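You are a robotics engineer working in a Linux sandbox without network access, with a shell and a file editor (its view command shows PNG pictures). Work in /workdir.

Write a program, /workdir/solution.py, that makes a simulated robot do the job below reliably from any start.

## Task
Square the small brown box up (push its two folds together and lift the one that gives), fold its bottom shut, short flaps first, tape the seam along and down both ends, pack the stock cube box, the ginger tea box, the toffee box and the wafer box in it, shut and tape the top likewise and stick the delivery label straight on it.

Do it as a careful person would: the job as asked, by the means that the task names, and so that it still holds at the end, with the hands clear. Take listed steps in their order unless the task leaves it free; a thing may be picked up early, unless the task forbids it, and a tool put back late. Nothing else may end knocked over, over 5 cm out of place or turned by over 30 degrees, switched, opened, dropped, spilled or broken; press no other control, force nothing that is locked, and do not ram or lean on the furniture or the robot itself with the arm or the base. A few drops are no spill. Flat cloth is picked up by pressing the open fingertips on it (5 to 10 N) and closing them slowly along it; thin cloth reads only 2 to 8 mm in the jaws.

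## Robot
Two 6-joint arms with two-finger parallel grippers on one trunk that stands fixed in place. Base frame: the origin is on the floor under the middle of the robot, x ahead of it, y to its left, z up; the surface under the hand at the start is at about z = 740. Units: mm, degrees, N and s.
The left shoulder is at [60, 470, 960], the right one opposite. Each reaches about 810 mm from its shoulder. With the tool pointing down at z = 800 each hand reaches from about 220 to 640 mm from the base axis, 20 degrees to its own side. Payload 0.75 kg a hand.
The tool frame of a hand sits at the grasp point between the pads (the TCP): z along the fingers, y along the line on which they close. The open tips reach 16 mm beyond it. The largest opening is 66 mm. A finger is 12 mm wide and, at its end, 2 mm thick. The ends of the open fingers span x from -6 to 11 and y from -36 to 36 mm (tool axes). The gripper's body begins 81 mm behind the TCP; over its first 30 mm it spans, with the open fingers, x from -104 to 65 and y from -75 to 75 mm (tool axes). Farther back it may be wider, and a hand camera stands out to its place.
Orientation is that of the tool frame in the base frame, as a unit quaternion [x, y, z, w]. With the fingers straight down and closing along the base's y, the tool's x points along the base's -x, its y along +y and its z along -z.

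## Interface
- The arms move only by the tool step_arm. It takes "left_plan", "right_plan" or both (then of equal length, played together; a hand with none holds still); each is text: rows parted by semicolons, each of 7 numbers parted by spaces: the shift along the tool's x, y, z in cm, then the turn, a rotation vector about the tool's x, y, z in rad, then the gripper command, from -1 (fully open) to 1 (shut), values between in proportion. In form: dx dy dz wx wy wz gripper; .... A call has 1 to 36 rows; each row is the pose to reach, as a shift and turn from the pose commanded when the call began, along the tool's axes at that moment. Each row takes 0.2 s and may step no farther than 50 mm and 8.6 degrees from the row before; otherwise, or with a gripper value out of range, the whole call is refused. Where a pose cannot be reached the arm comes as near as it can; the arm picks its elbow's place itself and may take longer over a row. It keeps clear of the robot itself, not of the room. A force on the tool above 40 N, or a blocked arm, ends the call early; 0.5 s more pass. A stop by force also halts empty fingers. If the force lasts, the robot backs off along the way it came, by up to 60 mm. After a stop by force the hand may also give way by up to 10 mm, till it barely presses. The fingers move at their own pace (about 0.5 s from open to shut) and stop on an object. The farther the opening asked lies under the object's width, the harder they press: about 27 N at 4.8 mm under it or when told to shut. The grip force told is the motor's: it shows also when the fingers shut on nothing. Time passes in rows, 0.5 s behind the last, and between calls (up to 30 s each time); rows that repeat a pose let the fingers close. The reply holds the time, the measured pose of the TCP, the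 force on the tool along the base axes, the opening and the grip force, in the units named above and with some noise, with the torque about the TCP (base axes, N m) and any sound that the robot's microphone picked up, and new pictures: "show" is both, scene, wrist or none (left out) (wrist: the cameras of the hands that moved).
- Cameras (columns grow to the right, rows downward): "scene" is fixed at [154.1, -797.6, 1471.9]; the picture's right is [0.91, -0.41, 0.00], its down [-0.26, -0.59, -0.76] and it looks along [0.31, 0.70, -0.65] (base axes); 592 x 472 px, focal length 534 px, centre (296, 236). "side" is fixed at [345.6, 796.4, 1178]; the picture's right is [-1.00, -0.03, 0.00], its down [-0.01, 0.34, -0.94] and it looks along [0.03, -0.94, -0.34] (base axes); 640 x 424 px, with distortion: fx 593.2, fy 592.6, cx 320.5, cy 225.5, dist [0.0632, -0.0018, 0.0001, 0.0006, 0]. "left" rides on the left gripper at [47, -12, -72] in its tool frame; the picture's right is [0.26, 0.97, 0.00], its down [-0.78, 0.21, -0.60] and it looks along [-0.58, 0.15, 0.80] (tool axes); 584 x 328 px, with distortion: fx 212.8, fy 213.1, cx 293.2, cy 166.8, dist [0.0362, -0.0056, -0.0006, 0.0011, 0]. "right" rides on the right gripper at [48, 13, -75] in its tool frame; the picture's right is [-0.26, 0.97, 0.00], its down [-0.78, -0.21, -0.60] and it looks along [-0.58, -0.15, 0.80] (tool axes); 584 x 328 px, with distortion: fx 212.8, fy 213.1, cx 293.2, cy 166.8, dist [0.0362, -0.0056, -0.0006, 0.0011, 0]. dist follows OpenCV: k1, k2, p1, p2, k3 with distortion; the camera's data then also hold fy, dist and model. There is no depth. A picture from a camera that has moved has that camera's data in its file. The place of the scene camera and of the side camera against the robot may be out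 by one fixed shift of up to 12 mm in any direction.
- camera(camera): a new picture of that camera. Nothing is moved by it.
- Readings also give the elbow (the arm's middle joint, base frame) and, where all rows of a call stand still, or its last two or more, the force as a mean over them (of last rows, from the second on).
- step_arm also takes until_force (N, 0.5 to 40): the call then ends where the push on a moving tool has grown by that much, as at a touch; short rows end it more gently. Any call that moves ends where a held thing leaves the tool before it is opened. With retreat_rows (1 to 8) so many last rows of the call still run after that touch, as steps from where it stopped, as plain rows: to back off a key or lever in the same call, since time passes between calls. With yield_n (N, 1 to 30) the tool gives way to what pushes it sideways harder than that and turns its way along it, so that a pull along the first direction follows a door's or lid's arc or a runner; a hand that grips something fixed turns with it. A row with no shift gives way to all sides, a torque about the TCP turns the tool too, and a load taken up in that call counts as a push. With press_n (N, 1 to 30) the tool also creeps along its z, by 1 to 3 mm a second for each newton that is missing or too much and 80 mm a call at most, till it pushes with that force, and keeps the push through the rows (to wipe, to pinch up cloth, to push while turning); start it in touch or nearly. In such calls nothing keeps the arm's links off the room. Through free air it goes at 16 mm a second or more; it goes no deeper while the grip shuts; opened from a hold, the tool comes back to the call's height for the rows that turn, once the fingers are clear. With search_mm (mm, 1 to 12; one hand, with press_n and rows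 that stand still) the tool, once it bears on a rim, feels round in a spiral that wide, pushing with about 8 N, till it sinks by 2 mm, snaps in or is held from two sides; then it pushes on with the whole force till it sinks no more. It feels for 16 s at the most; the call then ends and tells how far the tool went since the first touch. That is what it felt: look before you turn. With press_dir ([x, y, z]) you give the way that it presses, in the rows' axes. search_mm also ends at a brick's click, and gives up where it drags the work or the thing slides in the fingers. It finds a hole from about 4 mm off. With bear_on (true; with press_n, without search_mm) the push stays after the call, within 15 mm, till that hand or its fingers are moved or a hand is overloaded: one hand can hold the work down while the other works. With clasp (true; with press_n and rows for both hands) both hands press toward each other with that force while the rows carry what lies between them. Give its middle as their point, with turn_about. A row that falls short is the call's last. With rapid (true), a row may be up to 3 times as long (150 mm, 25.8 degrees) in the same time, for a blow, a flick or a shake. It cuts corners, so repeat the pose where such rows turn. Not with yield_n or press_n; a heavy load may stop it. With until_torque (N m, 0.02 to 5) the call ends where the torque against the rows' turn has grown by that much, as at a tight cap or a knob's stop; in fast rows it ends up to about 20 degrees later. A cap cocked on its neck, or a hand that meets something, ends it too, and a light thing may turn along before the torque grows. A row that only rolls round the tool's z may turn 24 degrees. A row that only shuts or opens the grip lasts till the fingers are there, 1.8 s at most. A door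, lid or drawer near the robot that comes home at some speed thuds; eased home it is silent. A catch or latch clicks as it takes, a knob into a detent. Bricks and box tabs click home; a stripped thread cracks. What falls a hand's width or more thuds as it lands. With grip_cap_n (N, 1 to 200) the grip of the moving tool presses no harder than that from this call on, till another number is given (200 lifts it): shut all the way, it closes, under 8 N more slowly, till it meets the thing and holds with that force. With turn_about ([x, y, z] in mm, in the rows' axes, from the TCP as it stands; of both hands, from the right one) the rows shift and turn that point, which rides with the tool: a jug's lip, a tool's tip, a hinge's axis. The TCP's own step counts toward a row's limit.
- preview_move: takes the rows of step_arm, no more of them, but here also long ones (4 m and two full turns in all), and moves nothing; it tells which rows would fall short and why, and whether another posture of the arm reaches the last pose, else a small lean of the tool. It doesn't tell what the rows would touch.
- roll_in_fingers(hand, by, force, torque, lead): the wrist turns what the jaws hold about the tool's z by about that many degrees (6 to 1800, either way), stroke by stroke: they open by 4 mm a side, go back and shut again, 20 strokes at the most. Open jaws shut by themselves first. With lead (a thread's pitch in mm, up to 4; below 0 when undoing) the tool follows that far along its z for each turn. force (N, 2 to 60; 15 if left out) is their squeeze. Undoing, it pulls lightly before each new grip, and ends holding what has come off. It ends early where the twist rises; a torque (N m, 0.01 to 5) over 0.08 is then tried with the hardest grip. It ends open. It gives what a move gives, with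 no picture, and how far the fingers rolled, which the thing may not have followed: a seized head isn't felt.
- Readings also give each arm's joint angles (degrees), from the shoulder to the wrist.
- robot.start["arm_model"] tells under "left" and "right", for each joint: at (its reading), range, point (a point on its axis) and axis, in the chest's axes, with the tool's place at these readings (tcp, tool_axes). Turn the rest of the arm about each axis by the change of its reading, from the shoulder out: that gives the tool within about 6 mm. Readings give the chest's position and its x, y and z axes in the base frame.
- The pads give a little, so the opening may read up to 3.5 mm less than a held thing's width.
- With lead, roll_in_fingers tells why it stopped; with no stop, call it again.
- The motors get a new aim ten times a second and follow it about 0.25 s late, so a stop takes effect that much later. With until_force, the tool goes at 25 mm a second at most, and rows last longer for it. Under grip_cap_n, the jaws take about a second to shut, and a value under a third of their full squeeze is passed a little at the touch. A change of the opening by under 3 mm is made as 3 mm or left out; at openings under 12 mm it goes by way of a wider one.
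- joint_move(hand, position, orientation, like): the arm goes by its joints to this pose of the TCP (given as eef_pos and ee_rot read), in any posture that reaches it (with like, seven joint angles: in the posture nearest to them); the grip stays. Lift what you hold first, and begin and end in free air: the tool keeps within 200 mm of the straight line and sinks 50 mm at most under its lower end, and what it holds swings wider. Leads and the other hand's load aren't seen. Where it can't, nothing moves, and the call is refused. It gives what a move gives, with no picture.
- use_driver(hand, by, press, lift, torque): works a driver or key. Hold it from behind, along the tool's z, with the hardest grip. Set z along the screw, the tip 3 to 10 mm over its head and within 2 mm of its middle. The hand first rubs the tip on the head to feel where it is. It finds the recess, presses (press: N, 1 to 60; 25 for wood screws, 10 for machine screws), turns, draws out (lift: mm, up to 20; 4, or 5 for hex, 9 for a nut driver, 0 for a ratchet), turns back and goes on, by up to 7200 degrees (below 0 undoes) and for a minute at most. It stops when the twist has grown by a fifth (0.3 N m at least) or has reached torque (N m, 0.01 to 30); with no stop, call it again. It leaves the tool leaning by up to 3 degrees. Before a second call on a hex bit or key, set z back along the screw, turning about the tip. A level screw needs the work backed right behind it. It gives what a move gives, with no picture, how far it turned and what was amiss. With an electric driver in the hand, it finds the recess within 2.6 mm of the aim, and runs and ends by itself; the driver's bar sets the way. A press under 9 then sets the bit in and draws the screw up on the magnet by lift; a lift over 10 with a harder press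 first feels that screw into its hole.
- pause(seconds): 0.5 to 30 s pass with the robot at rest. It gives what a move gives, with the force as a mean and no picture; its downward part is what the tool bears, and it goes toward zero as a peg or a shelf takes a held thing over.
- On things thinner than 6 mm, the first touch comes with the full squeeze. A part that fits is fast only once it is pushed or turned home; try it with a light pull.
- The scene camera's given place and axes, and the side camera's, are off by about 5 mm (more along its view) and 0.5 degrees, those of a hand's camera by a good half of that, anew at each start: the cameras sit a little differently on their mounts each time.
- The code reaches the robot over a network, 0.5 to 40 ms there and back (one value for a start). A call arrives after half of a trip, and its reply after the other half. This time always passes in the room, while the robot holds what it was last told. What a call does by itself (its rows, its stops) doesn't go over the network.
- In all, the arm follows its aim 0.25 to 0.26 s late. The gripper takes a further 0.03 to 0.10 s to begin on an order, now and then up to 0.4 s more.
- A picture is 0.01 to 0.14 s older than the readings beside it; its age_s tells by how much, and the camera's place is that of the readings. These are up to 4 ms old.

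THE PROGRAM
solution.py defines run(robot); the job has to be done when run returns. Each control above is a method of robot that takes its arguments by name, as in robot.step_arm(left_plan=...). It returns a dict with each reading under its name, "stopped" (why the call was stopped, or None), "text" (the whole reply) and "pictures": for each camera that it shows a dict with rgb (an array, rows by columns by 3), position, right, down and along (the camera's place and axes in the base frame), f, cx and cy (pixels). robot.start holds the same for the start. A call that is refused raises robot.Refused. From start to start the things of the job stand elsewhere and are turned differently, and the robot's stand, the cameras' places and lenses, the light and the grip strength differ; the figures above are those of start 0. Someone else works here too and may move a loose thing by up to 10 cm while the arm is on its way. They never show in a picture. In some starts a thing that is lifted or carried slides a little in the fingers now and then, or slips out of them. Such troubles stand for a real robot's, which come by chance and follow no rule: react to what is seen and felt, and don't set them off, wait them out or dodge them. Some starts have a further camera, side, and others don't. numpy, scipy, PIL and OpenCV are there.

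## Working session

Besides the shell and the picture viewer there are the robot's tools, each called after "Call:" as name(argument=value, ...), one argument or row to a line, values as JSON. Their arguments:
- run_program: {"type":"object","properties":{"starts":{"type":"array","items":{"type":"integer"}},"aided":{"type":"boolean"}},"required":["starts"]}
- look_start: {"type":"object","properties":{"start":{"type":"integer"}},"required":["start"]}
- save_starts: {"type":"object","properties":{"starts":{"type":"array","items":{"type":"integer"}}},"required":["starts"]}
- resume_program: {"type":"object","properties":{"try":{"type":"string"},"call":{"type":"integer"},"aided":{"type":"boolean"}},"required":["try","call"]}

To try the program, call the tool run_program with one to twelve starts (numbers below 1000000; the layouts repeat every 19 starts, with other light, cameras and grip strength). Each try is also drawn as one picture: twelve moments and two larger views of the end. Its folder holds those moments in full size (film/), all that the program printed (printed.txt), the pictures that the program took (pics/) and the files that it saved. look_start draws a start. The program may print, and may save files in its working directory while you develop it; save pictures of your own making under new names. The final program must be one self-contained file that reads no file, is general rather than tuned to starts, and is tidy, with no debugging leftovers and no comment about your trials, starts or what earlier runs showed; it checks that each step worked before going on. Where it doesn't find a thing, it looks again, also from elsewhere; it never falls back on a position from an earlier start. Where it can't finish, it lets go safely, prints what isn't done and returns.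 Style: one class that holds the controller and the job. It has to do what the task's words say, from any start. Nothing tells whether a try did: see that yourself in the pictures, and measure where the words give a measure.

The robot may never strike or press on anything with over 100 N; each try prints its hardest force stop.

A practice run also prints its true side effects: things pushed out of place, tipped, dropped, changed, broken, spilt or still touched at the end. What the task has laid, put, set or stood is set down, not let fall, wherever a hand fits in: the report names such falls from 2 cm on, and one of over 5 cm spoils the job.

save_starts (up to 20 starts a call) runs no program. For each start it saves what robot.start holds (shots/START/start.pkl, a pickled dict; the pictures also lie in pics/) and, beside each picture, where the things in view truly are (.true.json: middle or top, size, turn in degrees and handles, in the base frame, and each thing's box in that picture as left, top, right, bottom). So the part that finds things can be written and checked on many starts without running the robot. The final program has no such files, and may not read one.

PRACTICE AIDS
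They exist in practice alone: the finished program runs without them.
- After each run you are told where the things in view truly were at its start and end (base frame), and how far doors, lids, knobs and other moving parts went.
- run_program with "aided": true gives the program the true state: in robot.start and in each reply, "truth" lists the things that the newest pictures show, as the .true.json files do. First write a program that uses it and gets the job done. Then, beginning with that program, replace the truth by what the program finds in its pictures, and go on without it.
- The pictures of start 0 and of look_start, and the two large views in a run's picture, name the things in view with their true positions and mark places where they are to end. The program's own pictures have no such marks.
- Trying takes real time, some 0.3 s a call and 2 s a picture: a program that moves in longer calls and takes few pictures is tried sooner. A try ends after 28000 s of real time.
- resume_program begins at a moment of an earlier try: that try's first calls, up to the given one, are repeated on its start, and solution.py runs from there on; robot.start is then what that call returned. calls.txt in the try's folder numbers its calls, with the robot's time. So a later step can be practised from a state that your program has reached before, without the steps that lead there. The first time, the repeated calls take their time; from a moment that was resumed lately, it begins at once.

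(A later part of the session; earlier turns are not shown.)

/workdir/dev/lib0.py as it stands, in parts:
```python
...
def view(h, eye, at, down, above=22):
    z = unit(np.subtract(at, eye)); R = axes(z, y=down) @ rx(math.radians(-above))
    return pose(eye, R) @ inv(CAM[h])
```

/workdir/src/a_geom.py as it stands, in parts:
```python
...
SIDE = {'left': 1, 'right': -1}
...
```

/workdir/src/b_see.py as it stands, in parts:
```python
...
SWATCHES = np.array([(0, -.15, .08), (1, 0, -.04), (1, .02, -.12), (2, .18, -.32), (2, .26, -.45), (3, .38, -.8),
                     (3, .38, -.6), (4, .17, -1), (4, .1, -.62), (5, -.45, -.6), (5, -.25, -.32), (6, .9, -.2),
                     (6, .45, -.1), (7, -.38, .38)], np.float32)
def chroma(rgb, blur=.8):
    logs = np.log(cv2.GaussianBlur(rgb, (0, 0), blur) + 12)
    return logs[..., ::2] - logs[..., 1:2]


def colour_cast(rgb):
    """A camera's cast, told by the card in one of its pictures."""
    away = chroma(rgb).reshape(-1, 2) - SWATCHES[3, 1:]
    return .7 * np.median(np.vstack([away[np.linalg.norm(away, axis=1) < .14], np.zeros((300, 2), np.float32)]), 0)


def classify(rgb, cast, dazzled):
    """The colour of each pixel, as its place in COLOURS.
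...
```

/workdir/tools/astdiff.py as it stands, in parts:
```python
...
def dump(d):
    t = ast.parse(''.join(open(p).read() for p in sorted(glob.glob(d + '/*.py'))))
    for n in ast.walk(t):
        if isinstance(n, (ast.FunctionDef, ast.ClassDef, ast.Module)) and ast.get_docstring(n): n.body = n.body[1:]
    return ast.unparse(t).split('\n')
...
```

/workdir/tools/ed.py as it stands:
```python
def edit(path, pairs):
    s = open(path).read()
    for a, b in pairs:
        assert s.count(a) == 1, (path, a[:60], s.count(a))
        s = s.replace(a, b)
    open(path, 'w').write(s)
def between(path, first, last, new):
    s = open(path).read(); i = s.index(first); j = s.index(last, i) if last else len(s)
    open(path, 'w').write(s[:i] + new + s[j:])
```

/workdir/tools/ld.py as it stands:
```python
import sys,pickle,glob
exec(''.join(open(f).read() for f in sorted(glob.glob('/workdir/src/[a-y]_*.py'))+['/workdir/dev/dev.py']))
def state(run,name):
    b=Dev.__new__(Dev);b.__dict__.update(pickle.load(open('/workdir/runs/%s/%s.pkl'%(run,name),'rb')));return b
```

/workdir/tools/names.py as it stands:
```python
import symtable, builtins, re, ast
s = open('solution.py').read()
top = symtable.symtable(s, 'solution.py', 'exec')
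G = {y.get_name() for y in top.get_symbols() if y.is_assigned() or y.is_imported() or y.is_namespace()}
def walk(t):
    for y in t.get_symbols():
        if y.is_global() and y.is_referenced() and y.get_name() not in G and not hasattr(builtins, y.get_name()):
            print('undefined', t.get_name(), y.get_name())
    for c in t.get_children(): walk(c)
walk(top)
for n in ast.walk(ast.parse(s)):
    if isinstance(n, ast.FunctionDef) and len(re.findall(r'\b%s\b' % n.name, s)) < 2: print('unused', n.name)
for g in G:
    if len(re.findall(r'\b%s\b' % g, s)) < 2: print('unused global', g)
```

View /workdir/view/tape_116_0.png

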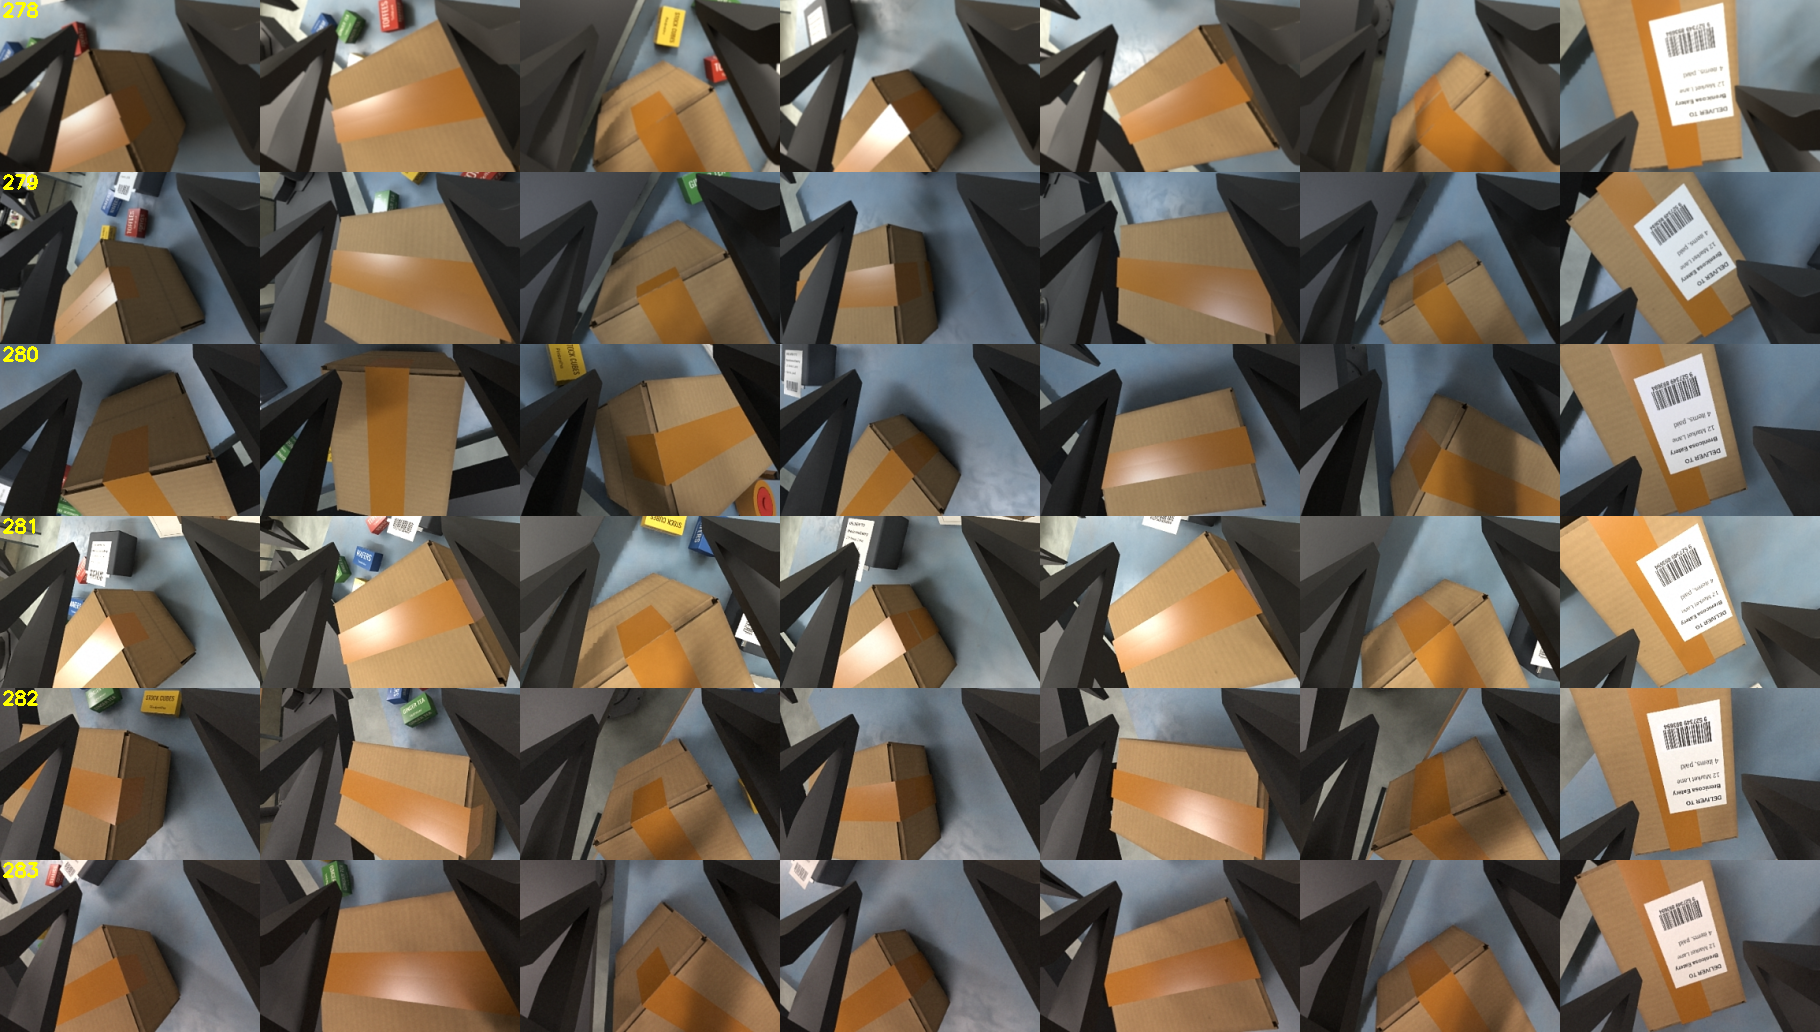

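View /workdir/view/tape_116_1.png

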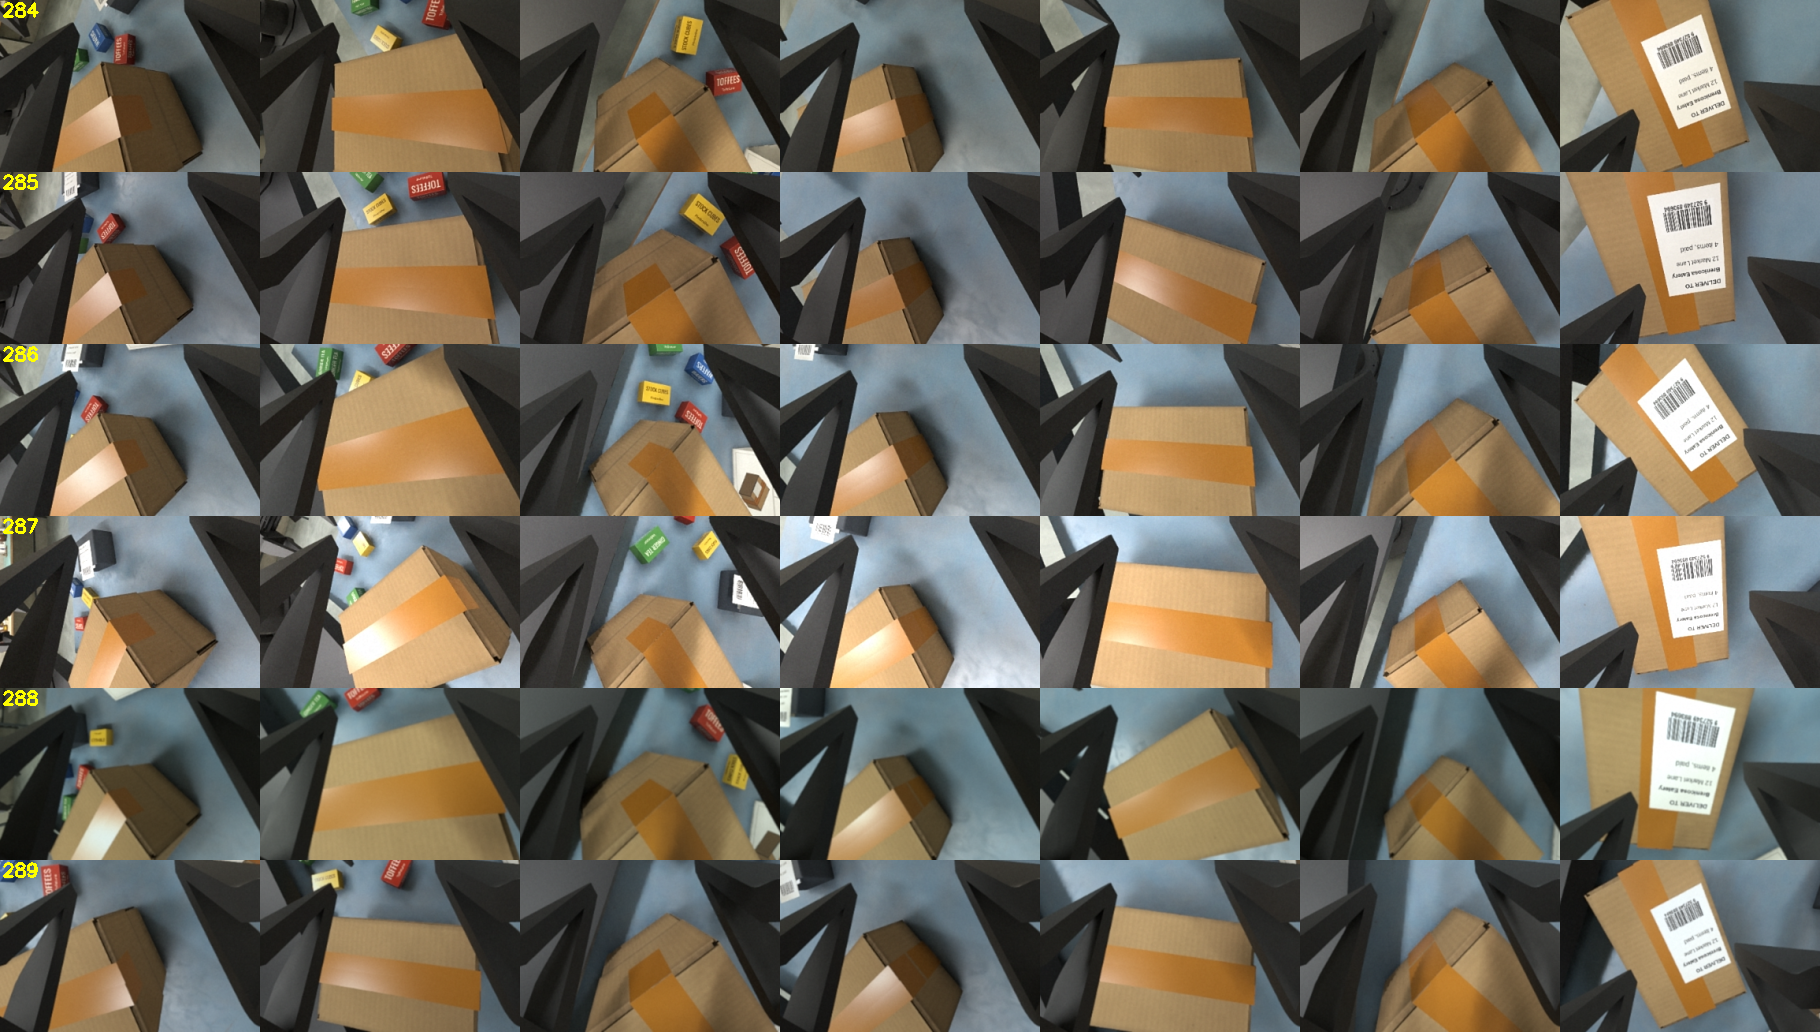

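```bash
cd /workdir && ls runs/116_start289 runs/116_start289/film; head -30 runs/116_start289/calls.txt | cut -c1-200; ls runs/116_start289/pics | head -20 | tr '\n' ' '; echo; ls runs/116_start284/pics | tail -24 | tr '\n' ' '; sed -n '/def see(/,/^    def unmoved/p' src/e_find.py src/d_look.py | head -60
```

```text
runs/116_start289:
calls.txt
film
film.png
pics
printed.txt
solution.py

runs/116_start289/film:
00_0s.png
01_53s.png
02_97s.png
03_160s.png
04_236s.png
05_336s.png
06_467s.png
07_656s.png
08_911s.png
09_1066s.png
10_1248s.png
11_1429s.png
1 2.4 s step_arm
2 4.1 s step_arm
3 5.0 s step_arm
4 5.0 s camera
5 5.1 s camera
6 6.7 s step_arm
7 6.8 s camera
8 6.8 s camera
9 9.4 s step_arm
10 16.8 s step_arm
11 16.8 s camera
12 20.0 s step_arm
13 20.0 s camera
14 26.8 s step_arm
15 26.8 s camera
16 34.6 s step_arm
17 37.7 s step_arm
18 37.7 s camera
19 45.6 s step_arm
20 48.5 s step_arm
21 48.5 s camera
22 53.1 s step_arm
23 53.1 s camera
24 57.7 s step_arm
25 58.5 s joint_move
26 59.2 s joint_move
27 64.1 s step_arm
28 65.1 s step_arm
29 67.2 s step_arm
30 72.9 s step_arm
000_left.json 000_left.png 000_right.json 000_right.png 000_scene.json 000_scene.png 000_side.json 000_side.png 004_left.json 004_left.png 005_right.json 005_right.png 008_left.json 008_left.png 009_right.json 009_right.png 013_left.json 013_left.png 015_left.json 015_left.png 
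487_right.json 487_right.png 489_right.json 489_right.png 492_right.json 492_right.png 494_left.json 494_left.png 496_left.json 496_left.png 499_left.json 499_left.png 502_left.json 502_left.png 506_left.json 506_left.png 513_right.json 513_right.png 515_right.json 515_right.png 518_right.json 518_right.png 531_right.json 531_right.png     def see(self, hand, name, here=False, otherwise=None):
        """Finds a thing anew with a hand's camera: from where that is, if here, and else or then from elsewhere.

        For the box, otherwise gives the angles that some flaps have if they are not as they should be.
        Only what has fallen is sought on its other sides; a loose thing that is not found counts as fallen.
        """
        kind, before, views, fallen = THINGS[name], self.known[name], [], name in self.dropped and not here
        x = before
        for attempt in range(4):
            wider = 60 * attempt + 140 * fallen
            if attempt or not here:
                if attempt > 1 and OTHER[hand] not in self.busy:
                    self.park(OTHER[hand])
                fan = 22 + 15 * attempt if name in BOX_HEIGHT else 180
                places = self.viewpoints(hand, np.r_[x[:2], kind['height']],
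                                         np.add(kind['distance'], [140 * (fallen and not attempt), wider]),
                                         np.add(kind['slant'], [0, 5 * attempt]),
                                         ('box' if name in (*STANCES, 'label') else name,),
                                         heading(x[:2] - SHOULDER[hand][:2]) + np.array([-fan, fan]))
                places = [q for q in places if all(apart(self.tool(hand, q), self.tool(hand, view['joints']))[1] > 35
                                                   for view in views)]
                if not places:
                    continue
                self.opening[hand] = OPEN
                self.go_to_any(hand, places, 4 * (name in STANCES))
            views = views[-1:] + [self.picture(hand)]
            turns = (0, 45, 90, 135) if name in GOODS else before[2] + np.arange(-20, 340 if fallen else 21, 20)
            area = before[:2] + np.array([[-1], [1]]) * (130 + wider + 100 * fallen)
            rests = range(kind['rests']) if fallen or attempt and name in self.dropped else [before[3:]]
            guesses = [before] + [guess for rest in rests for guess in self.spot(views, name, *area, turns, rest)]
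            guesses += [with_flaps(guess, otherwise) for guess in guesses if otherwise]
            x, sure = self.fit(views, name, guesses, attempt > 1)
            if sure:
                self.note(name, x)
                return x
            x = x if self.cover(views, kind['model'](x)) > 50 else before
        if fallen:
            self.seek(name)
        elif kind['rests']:
            self.dropped[name] = hand
        raise RuntimeError('the %s is not to be seen' % ('box' if name in STANCES else name))

    def seek(self, name):
        """Looks over the whole table for a thing that has fallen, and notes its likeliest place."""
        views = self.overview(self.random.uniform(-60, 60))
        guesses = [guess for rest in range(THINGS[name]['rests'])
                   for guess in self.spot(views, name, (100, -900), (950, 600), range(0, 360, 30), rest)]
        if guesses:
            self.note(name, self.fit(views, name, guesses)[0])

    def unmoved(self, hand, name):
```

```bash
cd /workdir && python3 - <<'EOF'
import cv2,numpy as np
ims=[cv2.imread('runs/116_start284/pics/%d_left.png'%n) for n in (494,496,499,502,506)]
f=cv2.imread('runs/116_start289/film/01_53s.png');ims.append(cv2.resize(f,(584,328)))
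cv2.imwrite('view/a.png',cv2.resize(np.vstack([np.hstack(ims[:3]),np.hstack(ims[3:])]),None,fx=.85,fy=.85,interpolation=cv2.INTER_AREA))
EOF
grep -n "'feeder'" -A2 src/b_things.py; grep -n "def feeder_model" -A12 src/b_things.py; sed -n '/def fit(/,/^    def /p' src/*.py | head -30
```

```text
135:    'feeder': thing(feeder_solids, 'white/', FEEDER_HEIGHT, (180, 280), (0, 40),
136-                    lambda x: {'white/': [corners(feeder_solids(x)[1])]}),
137-    'label': thing(lambda x: [], 'white grey/', 846, (190, 290), (0, 45), label_model, [10]),
109:def feeder_model(x):
110-    feeder, label = map(corners, feeder_solids(x))
111-    return {'white/': [label], 'dark/white grey': [feeder]}
112-
113-
114-def leaflet_solids(x, depth=150):
115-    return [block(lying(x) @ pose(R=rot(EY, 25)), [0, -212, 0], [depth, 212, 300])]
116-
117-
118-def thing(solids, look, height, distance, slant, model=None, extras=(), rests=0):
119-    """How to see a thing: at what height to aim, from how far and how slanted.
120-
121-    extras tells how far its numbers after the third may be off, and rests in how many ways it can lie.
    def fit(self, views, name, guesses, loosely=False):
        """A thing's numbers as some views show them, and whether its outline matches them well.

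        Fitted loosely, the box's flaps may be far from where they were. In doubt, goods lie flat.
        """
        model, spread = THINGS[name]['model'], np.array(THINGS[name]['spread'])
        steps = np.r_[20, 20, 10, np.where(spread[3:] > (2 if loosely else 10), 24, 0)]
        rests = {round(x[3]) for x in guesses if THINGS[name]['rests']}
        if len(rests) > 1:
            fits = [self.search(views, model, [x for x in guesses if round(x[3]) == rest], steps) for rest in rests]
            guesses = [max(fits, key=lambda x: self.cover(views, model(x)) * (9 + (name in GOODS and x[3] < .5)))]
        x, hits, sought, doubt = self.refine(views, model, self.search(views, model, guesses, steps), spread)
        return x, hits.sum() > max(.5 * sought.sum(), 12) and doubt[:3].max() < 2

    def discount_tape(self, views):
```

View /workdir/view/a.png

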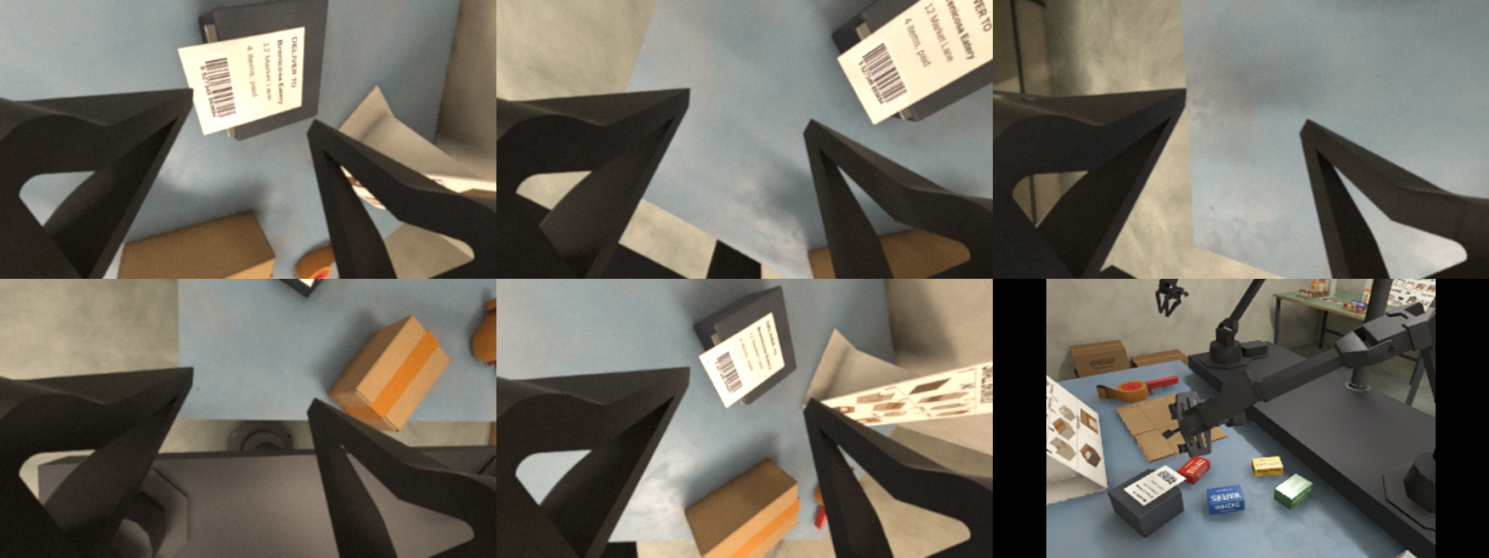

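```bash
cd /workdir && sed -n 1,75p src/b_see.py; grep -n "cast" src/[c-g]*.py
```

```text
# ------------------------------------------------------------------ pictures

# Colours as log(R / G) and log(B / G). Dark and white are greys, told apart by their brightness.
COLOURS = ['table', 'grey', 'card', 'tape', 'yellow', 'green', 'red', 'blue', 'dark', 'white', 'hidden']
SWATCHES = np.array([(0, -.15, .08), (1, 0, -.04), (1, .02, -.12), (2, .18, -.32), (2, .26, -.45), (3, .38, -.8),
                     (3, .38, -.6), (4, .17, -1), (4, .1, -.62), (5, -.45, -.6), (5, -.25, -.32), (6, .9, -.2),
                     (6, .45, -.1), (7, -.38, .38)], np.float32)


def chroma(rgb, blur=.8):
    logs = np.log(cv2.GaussianBlur(rgb, (0, 0), blur) + 12)
    return logs[..., ::2] - logs[..., 1:2]


def colour_cast(rgb):
    """A camera's cast, told by the card in one of its pictures."""
    away = chroma(rgb).reshape(-1, 2) - SWATCHES[3, 1:]
    return .7 * np.median(np.vstack([away[np.linalg.norm(away, axis=1) < .14], np.zeros((300, 2), np.float32)]), 0)


def classify(rgb, cast, dazzled):
    """The colour of each pixel, as its place in COLOURS.

    In glare or shade, blue is only a little bluer than the table. To a dazzled camera, card and table are nearly white.
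    """
    hues = chroma(rgb) - cast
    distances = ((hues[:, :, None] - SWATCHES[:, 1:]) ** 2).sum(-1)
    colours = SWATCHES[distances.argmin(-1), 0].astype(np.uint8)
    light = cv2.GaussianBlur(rgb[..., 1], (0, 0), .8)
    table = np.median(np.append(light[(colours == 0) & (light > 70)], [130] * 500))
    blue = (chroma(rgb, 1.2) - cast) @ [-1, 1]
    bluer = blue - np.median(np.append(blue[colours == 0], [.21] * 500))
    colours[(colours == 0) & (bluer > np.clip(.28 * light / table, .09, .17))] = COLOURS.index('blue')
    colours[(colours < 2) & (light < .5 * table)] = COLOURS.index('dark')
    neutral = np.abs(hues - SWATCHES[1, 1:]).sum(-1) < .18
    colours[(colours < 2) & neutral & (light > min(1.3 * table, 220))] = COLOURS.index('white')
    if dazzled:
        pale = np.isin(colours, [COLOURS.index('grey'), COLOURS.index('white')]) & (light > 205)
        colours[pale] = np.where(hues[pale] @ [1, -1] > .08, COLOURS.index('card'), COLOURS.index('table'))
    return colours


def allow_for_shade(view, colour, cast):
    """Gives a colour to all pixels that have at least half its hue, however dark: so it looks inside the box."""
    card, own = (SWATCHES[SWATCHES[:, 0] == COLOURS.index(name)][0, 1:] + cast for name in ('card', colour))
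    away = np.linalg.norm(np.dstack(view['layers'][:2]) - .9 * own - .1 * card, axis=2) / math.dist(own, card)
    view['colours'][(away < .38) & (view['colours'] != COLOURS.index('hidden'))] = COLOURS.index(colour)


def evidence(view, look):
    """For each pixel 1, 0 or -1: it has a colour named in look before the slash, after it, or another."""
    if look not in view:
        own, doubtful = (np.isin(view['colours'], [COLOURS.index(name) for name in names.split()])
                         for names in (look + ' hidden').split('/'))
        size = 11 if look.startswith('white') else 5
        own = cv2.morphologyEx(own.astype(np.uint8), cv2.MORPH_CLOSE, np.ones((size, size)))
        if look != CARD:
            cv2.fillPoly(own, cv2.findContours(own, cv2.RETR_EXTERNAL, cv2.CHAIN_APPROX_SIMPLE)[0], 1)
        view[look] = np.where(own, 1, doubtful - 1).astype(np.float32)
    return view[look]


def edge_distances(view):
    """For each pixel, how far it is to an edge. What does not keep its direction is no edge but grain."""
    logs = 1000 * cv2.GaussianBlur(view['logs'], (0, 0), .8)
    slopes = [cv2.Sobel(logs, -1, *axis).astype(np.int16) for axis in ((1, 0), (0, 1))]
    doubled = ((slopes[0] + 1j * slopes[1]) ** 2).sum(-1)
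    grain = np.abs(gaussian_filter(doubled, 3)) < .65 * gaussian_filter(np.abs(doubled), 3)
    plain = (cv2.Canny(*slopes, 90, 200, L2gradient=True) == 0) | grain | grown(view['logs'].max(-1) < 2.6, 6)
    return cv2.distanceTransform(plain.astype(np.uint8), cv2.DIST_L2, 0)


def project(view, camera, points):
    seen = (points - camera[:3, 3]) @ camera[:3, :3]
src/c_ctrl.py:45:        self.cast = {}
src/d_look.py:28:        colours = view['colours'] = classify(rgb, self.cast.setdefault(hand, colour_cast(rgb)), hand in self.dazzled)
src/e_find.py:148:        views = self.overview(self.random.uniform(-60, 60) if self.cast else 0)
src/g_job.py:333:        allow_for_shade(view, GOODS[name][0], self.cast['right'])
```

```bash
cd /workdir && sed -n 17,40p src/d_look.py; cat > tools/whitestat.py <<'EOF'
# the hue of the label on its feeder, less the cast
exec(open('/workdir/tools/ld.py').read())
import glob,os
def rd(p):return cv2.imread(p)[...,::-1].astype(np.float32)
R={}
for d in sorted(glob.glob('runs/0[89]*_start*')+glob.glob('runs/1*_start*')):
    P=sorted(glob.glob(d+'/pics/*_left.png'))
    if len(P)<6 or not os.path.exists(d+'/printed.txt') or 'labelled' not in open(d+'/printed.txt').read() or int(P[1].split('/')[-1][:3])>12:continue
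    cast=colour_cast(rd(P[1]));rgb=rd(P[-1]);g=cv2.GaussianBlur(rgb[...,1],(0,0),.8)
    win=np.zeros(g.shape,bool);win[60:150,250:335]=1;m=win&(g>.93*np.percentile(g[win],90))
    c=classify(rgb,cast,False);h=np.median(chroma(rgb)[m],0)
    R[d.split('start')[1]]=(d,cast,h,h-cast,np.median(g[m]),(c[m]==9).mean(),(c[m]==2).mean(),np.median(g[(c==0)&(g>70)]),P[1],P[-1])
pickle.dump(R,open('/tmp/ws.pkl','wb'))
print(len(R));a=np.array([np.r_[r[1],r[2],r[3]] for r in R.values()]);print(a.mean(0).round(3),a.std(0).round(3))
for r in sorted(R.values(),key=lambda r:r[5])[:10]:print(r[0],*[np.round(v,2) for v in r[1:8]])
print();
for r in sorted(R.values(),key=lambda r:-np.abs(r[3]-[0,-.04]).sum())[:8]:print(r[0],*[np.round(v,2) for v in r[1:8]])
EOF
python3 tools/whitestat.py
```

```text
                found += postures
        found = np.reshape(found, (-1, 6))
        return found[(self.clearance(hand, found, opening=OPEN) > 35) & (found[:, 2] < 2.5)] if len(found) else found

    def picture(self, hand):
        """A view from a hand's camera: straightened, sorted by colour, with the arms marked as hiding it."""
        shot = self.call('camera', camera=hand)['pictures'][hand]
        view = dict(hand=hand, joints=self.joints(hand), focus=np.array([shot['f'], shot.get('fy', shot['f'])]),
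                    centre=np.array([shot['cx'], shot['cy']]) - .5)
        lens = np.vstack([np.column_stack([np.diag(view['focus']), view['centre']]), UP])
        rgb = cv2.undistort(shot['rgb'], lens, np.array(shot.get('dist', [0] * 5), float)).astype(np.float32)
        colours = view['colours'] = classify(rgb, self.cast.setdefault(hand, colour_cast(rgb)), hand in self.dazzled)
        fingers = np.vstack([(FINGER + [0, self.reading[hand + '_width'] / 2, 0]) * [1, s, 1] for s in (1, -1)])
        fingers = outline(view, project(view, self.mount[hand], fingers), np.arange(len(fingers)).reshape(2, -1))[0]
        other, (height, width) = OTHER[hand], colours.shape
        centres, radii = self.balls(other, self.joints(other), held=np.zeros((0, 4)))
        centres = apply(inv(self.camera(view)), centres[0])
        sight = rays(view, np.stack(np.meshgrid(np.arange(1.5, width, 4), np.arange(1.5, height, 4)), -1))
        beside = np.sqrt(np.abs((centres ** 2).sum(1) - np.maximum(sight @ centres.T, 0) ** 2)) - radii
        beside = cv2.resize(beside.min(-1), (width, height))
        plain = grown(~grown(~np.isin(colours, [COLOURS.index('grey'), COLOURS.index('dark')]) & (fingers == 0), 2), 3)
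        vivid = np.isin(colours, [COLOURS.index(name) for name in ('yellow', 'green', 'red', 'blue')])
        hidden = ~vivid & ((fingers > 0) | (beside < -2)) | plain & (grown(fingers, 20) | (beside < 30))
        colours[hidden | grown(rgb.max(-1) == 0, 2)] = COLOURS.index('hidden')
94
[ 0. -0.  0. -0. -0. -0.] [0. 0. 0. 0. 0. 0.]
runs/116_start284 [-0.   0.1] [ 0.  -0.1] [ 0.  -0.1] 253.85 0.75 0.0 nan
runs/115_start102 [-0.  0.] [-0.  0.] [-0.  0.] 254.21 0.8 0.0 216.41
runs/091_start111 [ 0. -0.] [ 0.  -0.1] [-0. -0.] 247.74 1.0 0.0 141.68
runs/091_start114 [0. 0.] [ 0. -0.] [ 0. -0.] 246.04 1.0 0.0 135.88
runs/091_start117 [0. 0.] [ 0. -0.] [ 0. -0.] 248.45 1.0 0.0 142.17
runs/091_start118 [ 0. -0.] [ 0. -0.] [-0.  0.] 253.79 1.0 0.0 153.79
runs/091_start120 [0. 0.] [ 0. -0.] [-0. -0.] 223.45 1.0 0.0 120.62
runs/091_start122 [ 0. -0.] [ 0. -0.] [ 0. -0.] 241.43 1.0 0.0 129.87
runs/091_start123 [0. 0.] [ 0. -0.] [ 0. -0.] 236.71 1.0 0.0 137.66
runs/091_start125 [ 0.1 -0. ] [ 0.1 -0.1] [ 0. -0.] 234.42 1.0 0.0 128.45

runs/116_start284 [-0.   0.1] [ 0.  -0.1] [ 0.  -0.1] 253.85 0.75 0.0 nan
runs/092_start216 [ 0. -0.] [ 0. -0.] [-0.  0.] 253.82 1.0 0.0 153.73
runs/091_start96 [ 0.  -0.1] [ 0. -0.] [-0.  0.] 254.15 1.0 0.0 155.34
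runs/107_start257 [ 0. -0.] [ 0. -0.] [-0.  0.] 254.03 1.0 0.0 154.73
runs/101_start241 [ 0.  -0.1] [ 0. -0.] [-0.  0.] 222.27 1.0 0.0 129.15
runs/091_start132 [-0. -0.] [-0. -0.] [0. 0.] 254.59 1.0 0.0 174.07
runs/115_start102 [-0.  0.] [-0.  0.] [-0.  0.] 254.21 0.8 0.0 216.41
runs/091_start118 [ 0. -0.] [ 0. -0.] [-0.  0.] 253.79 1.0 0.0 153.79
numpy/_core/fromnumeric.py:3860: RuntimeWarning: Mean of empty slice.
  return _methods._mean(a, axis=axis, dtype=dtype,
numpy/_core/_methods.py:144: RuntimeWarning: invalid value encountered in divide
  ret = ret.dtype.type(ret / rcount)
```

```bash
cd /workdir && cat > tools/caststat.py <<'EOF'
# the cast of each camera's first picture, old and new way
exec(open('/workdir/tools/ld.py').read())
import glob,os
np.set_printoptions(precision=3,suppress=True,formatter=None)
def rd(p):return cv2.imread(p)[...,::-1].astype(np.float32)
def old(rgb):
    away = chroma(rgb).reshape(-1, 2) - SWATCHES[3, 1:]
    return .7 * np.median(np.vstack([away[np.linalg.norm(away, axis=1) < .14], np.zeros((300, 2), np.float32)]), 0)
def new(rgb):
    hues, cast, out = chroma(rgb)[rgb[..., 1] > 70], np.zeros(2, np.float32), []
    for swatch in SWATCHES[[0, 0, 3], 1:]:
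        near = np.linalg.norm(hues - swatch - cast, axis=1) < .14
        cast = np.median(np.vstack([hues[near] - swatch, [cast] * 300]), 0); out.append(cast)
    return out[1], .7 * cast, near.sum()
R={}
for d in sorted(glob.glob('runs/0[89]*_start*')+glob.glob('runs/1*_start*')):
  for h in SIDE:
    P=sorted(glob.glob(d+'/pics/*_%s.png'%h))
    if len(P)<6 or int(P[1].split('/')[-1][:3])>12:continue
    R[d.split('start')[1],h]=P[1]
A=[]
for k,p in R.items():
    rgb=rd(p);t,n,c=new(rgb);A.append(np.r_[old(rgb),t,n,c])
A=np.array(A);K=list(R.values());f=lambda v:' '.join('%6.3f'%x for x in v)
print(len(A),'\nmean',f(A.mean(0)),'\nstd ',f(A.std(0)))
for i in np.argsort(-np.abs(A[:,:2]-A[:,4:6]).sum(1))[:10]:print(K[i],f(A[i]))
print()
D=A[:,4:6]/.7-A[:,2:4];print(f(np.median(D,0)),f(D.std(0)))
for i in np.argsort(-np.abs(D-np.median(D,0)).sum(1))[:8]:print(K[i],f(A[i]))
cv2.imwrite('view/a.png',np.hstack([cv2.imread(K[i]) for i in np.argsort(-np.abs(A[:,:2]-A[:,4:6]).sum(1))[:3]]))
EOF
python3 tools/caststat.py
```

```text
192 
mean  0.011 -0.010  0.033 -0.018  0.013 -0.012 19373.365 
std   0.020  0.024  0.031  0.034  0.022  0.025 4709.917
runs/116_start284/pics/004_left.png -0.034  0.066  0.112 -0.101  0.077 -0.076 19367.000
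runs/115_start102/pics/004_left.png -0.012  0.000  0.150 -0.080  0.105 -0.056 290.000
runs/095_start223/pics/005_left.png  0.021 -0.034  0.091 -0.122  0.045 -0.085 21040.000
runs/097_start228/pics/005_left.png  0.038 -0.002  0.087 -0.055  0.054 -0.044 5022.000
runs/092_start220/pics/005_left.png  0.038 -0.060  0.077 -0.094  0.043 -0.067 17833.000
runs/112_start247/pics/005_left.png  0.018 -0.006  0.047 -0.018  0.020 -0.010 6063.000
runs/091_start111/pics/005_left.png  0.024 -0.031  0.054 -0.042  0.026 -0.034 9597.000
runs/107_start265/pics/006_right.png  0.036 -0.054  0.082 -0.080  0.038 -0.057 21462.000
runs/097_start228/pics/006_right.png  0.048 -0.043  0.085 -0.058  0.050 -0.046 14315.000
runs/091_start96/pics/004_left.png  0.007 -0.046  0.028 -0.068  0.009 -0.048 16176.000

-0.014 -0.000  0.009  0.007
runs/112_start267/pics/006_right.png -0.000  0.023  0.028  0.000 -0.000  0.023 24748.000
runs/091_start123/pics/006_right.png  0.011  0.003  0.050 -0.015  0.012  0.002 18294.000
runs/091_start117/pics/005_left.png  0.018  0.015  0.055 -0.001  0.018  0.015 23213.000
runs/112_start222/pics/004_left.png  0.024 -0.033  0.024 -0.040  0.024 -0.034 14709.000
runs/092_start218/pics/006_right.png -0.005  0.037  0.024  0.037 -0.005  0.037 18829.000
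runs/107_start260/pics/005_left.png  0.015  0.012  0.010  0.026  0.014  0.013 15480.000
runs/114_start259/pics/005_left.png -0.043  0.043 -0.031  0.049 -0.044  0.044 18741.000
runs/107_start263/pics/005_right.png -0.010  0.013  0.016  0.004 -0.010  0.013 19146.000
```

View /workdir/view/a.png

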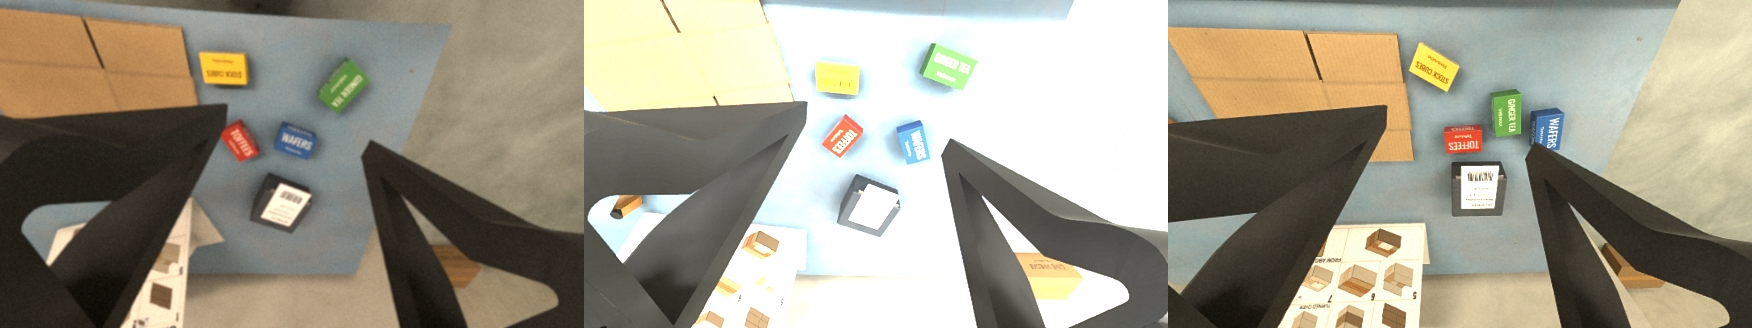

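```bash
cd /workdir && cat > /tmp/e.py <<'EOF'
exec(open('tools/ed.py').read())
edit('src/b_see.py',[('''    """A camera's cast, told by the card in one of its pictures."""
    away = chroma(rgb).reshape(-1, 2) - SWATCHES[3, 1:]
    return .7 * np.median(np.vstack([away[np.linalg.norm(away, axis=1) < .14], np.zeros((300, 2), np.float32)]), 0)
''','''    """A camera's cast, told by the card in one of its pictures. The floor may look like card: the table must agree."""
    table, card = chroma(rgb)[::4, ::4].reshape(-1, 2) - SWATCHES[[0, 3], None, 1:]
    rough = max(np.mgrid[-.2:.21:.02, -.2:.21:.02].reshape(2, -1).T,
                key=lambda cast: math.prod((np.abs(away - cast) < .04).all(1).sum() for away in (table, card)))
    near = card[np.linalg.norm(card - rough, axis=1) < .12]
    return .7 * np.median(np.vstack([near, np.zeros((20, 2), np.float32)]), 0)
''')])
edit('src/d_look.py',[('''        colours = view['colours'] = classify(rgb, self.cast.setdefault(hand, colour_cast(rgb)), hand in self.dazzled)
''','''        if hand not in self.cast:
            self.cast[hand] = colour_cast(rgb) * (hand not in self.dazzled)
        colours = view['colours'] = classify(rgb, self.cast[hand], hand in self.dazzled)
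''')])
EOF
python3 /tmp/e.py; awk 'length>120' src/*.py; cat > /tmp/cs.py <<'EOF'
exec(open('/workdir/tools/caststat.py').read().split('A=[]')[0])
f=lambda v:' '.join('%6.3f'%x for x in v)
A=[];rng=np.random.default_rng(0);K=list(R.values());t0=time.process_time()
for p in K:
    rgb=rd(p);n=colour_cast(rgb);want=rng.uniform(-.15,.15,2);d=want-n/.7
    r2=np.clip((.85*rgb+12)*np.exp([d[0],0,d[1]]).astype(np.float32)-12,0,255)
    A.append(np.r_[old(rgb),n,colour_cast(r2)/.7-want,old(r2)/.7-want])
A=np.array(A);print('cpu',(time.process_time()-t0)/len(K)/2,n.dtype)
for i in np.argsort(-np.abs(A[:,:2]-A[:,2:4]).sum(1))[:7]:print(K[i],f(A[i]))
print('mean diff',f((A[:,2:4]-A[:,:2]).mean(0)));print('synthetic misses new',(np.abs(A[:,4:6]).max(1)>.04).sum(),'old',(np.abs(A[:,6:]).max(1)>.04).sum(),len(A))
EOF
python3 /tmp/cs.py; sed -n '/def overview/,/^    def survey/p' src/e_find.py | head -30
```

```text
cpu 0.17157167852864583 float32
runs/116_start284/pics/004_left.png -0.034  0.066  0.077 -0.076 -0.004  0.007 -0.004  0.007
runs/095_start223/pics/005_left.png  0.021 -0.034  0.045 -0.084 -0.002  0.006 -0.002  0.004
runs/097_start228/pics/005_left.png  0.038 -0.002  0.054 -0.045  0.002  0.007 -0.003  0.009
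runs/110_start266/pics/004_left.png  0.013 -0.017  0.027 -0.024 -0.001  0.007  0.002 -0.002
runs/115_start102/pics/004_left.png -0.012  0.000  0.000  0.000 -0.041  0.069 -0.125  0.073
runs/092_start220/pics/005_left.png  0.038 -0.060  0.043 -0.067 -0.003  0.007  0.046 -0.048
runs/091_start111/pics/005_left.png  0.024 -0.031  0.026 -0.035 -0.003  0.006 -0.094 -0.124
mean diff  0.001 -0.002
synthetic misses new 1 old 51 192
    def overview(self, shift):
        """Pictures of the whole table from both hands, high above it."""
        def above(hand, pitch):
            R = rot(EY, -pitch) @ rot(UP, -15 * SIDE[hand]) @ DOWN
            return pose([310 + 2 * pitch, 230 * SIDE[hand] - 100 + shift, 1110], R)
        views = []
        for hand in sorted(SIDE, key=lambda h: -self.arm_gap(h, self.postures(h, above(h, -5))[0])[0]):
            self.reach(hand, [above(hand, -5), above(hand, 15)])
        for pitch in (-5, 15):
            self.move({hand: [above(hand, pitch)] * 2 for hand in SIDE})
            views += [self.picture(hand) for hand in SIDE]
        return views

    def tour(self, hand, target, count=7):
        """Pictures of a point from postures that differ as much as they can."""
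        places = self.viewpoints(hand, target, (200, 430), (0, 55), ('unseen',), count=1200)
        chosen, views = [self.wanted[hand]], []
        for _ in range(min(count, len(places))):
            novelty = np.linalg.norm((places[:, None] - chosen) * [2, 2, 2, 1, 1.5, .7], axis=2).min(1)
            chosen.append(places[novelty.argmax()])
        chosen = chosen[1:]
        while chosen:
            self.travel(hand, chosen.pop(np.argmin([np.abs(q - self.wanted[hand]).sum() for q in chosen])))
            views.append(self.picture(hand))
        return views

    def table_edges(self, views):
        """How near to the robot and how far to the left the table top reaches."""
        grid = np.mgrid[150:700:5, -600:560:5, TABLE:TABLE + 1].reshape(3, -1).T
        top = grid[sum(self.shows(view, grid, 'table') - .6 * ~self.shows(view, grid, 'hidden') for view in views) > 0]
```

```bash
cd /workdir && cmp solution.py bak/final116.py && echo same; diff -r bak/src116 src; python3 tools/names.py; awk 'length>120' src/*.py; cat mk.sh; wc -l solution.py
```

```text
same
diff -r bak/src116/b_see.py src/b_see.py
17,19c17,22
<     """A camera's cast, told by the card in one of its pictures."""
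<     away = chroma(rgb).reshape(-1, 2) - SWATCHES[3, 1:]
<     return .7 * np.median(np.vstack([away[np.linalg.norm(away, axis=1) < .14], np.zeros((300, 2), np.float32)]), 0)
---
>     """A camera's cast, told by the card in one of its pictures. The floor may look like card: the table must agree."""
>     table, card = chroma(rgb)[::4, ::4].reshape(-1, 2) - SWATCHES[[0, 3], None, 1:]
>     rough = max(np.mgrid[-.2:.21:.02, -.2:.21:.02].reshape(2, -1).T,
>                 key=lambda cast: math.prod((np.abs(away - cast) < .04).all(1).sum() for away in (table, card)))
>     near = card[np.linalg.norm(card - rough, axis=1) < .12]
>     return .7 * np.median(np.vstack([near, np.zeros((20, 2), np.float32)]), 0)
diff -r bak/src116/d_look.py src/d_look.py
28c28,30
<         colours = view['colours'] = classify(rgb, self.cast.setdefault(hand, colour_cast(rgb)), hand in self.dazzled)
---
>         if hand not in self.cast:
>             self.cast[hand] = colour_cast(rgb) * (hand not in self.dazzled)
>         colours = view['colours'] = classify(rgb, self.cast[hand], hand in self.dazzled)
unused run
unused __init__
unused global run
#!/bin/bash
cat "$@" > /workdir/solution.py && python3 -m py_compile /workdir/solution.py && rm -rf /workdir/__pycache__
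2457 solution.py
```

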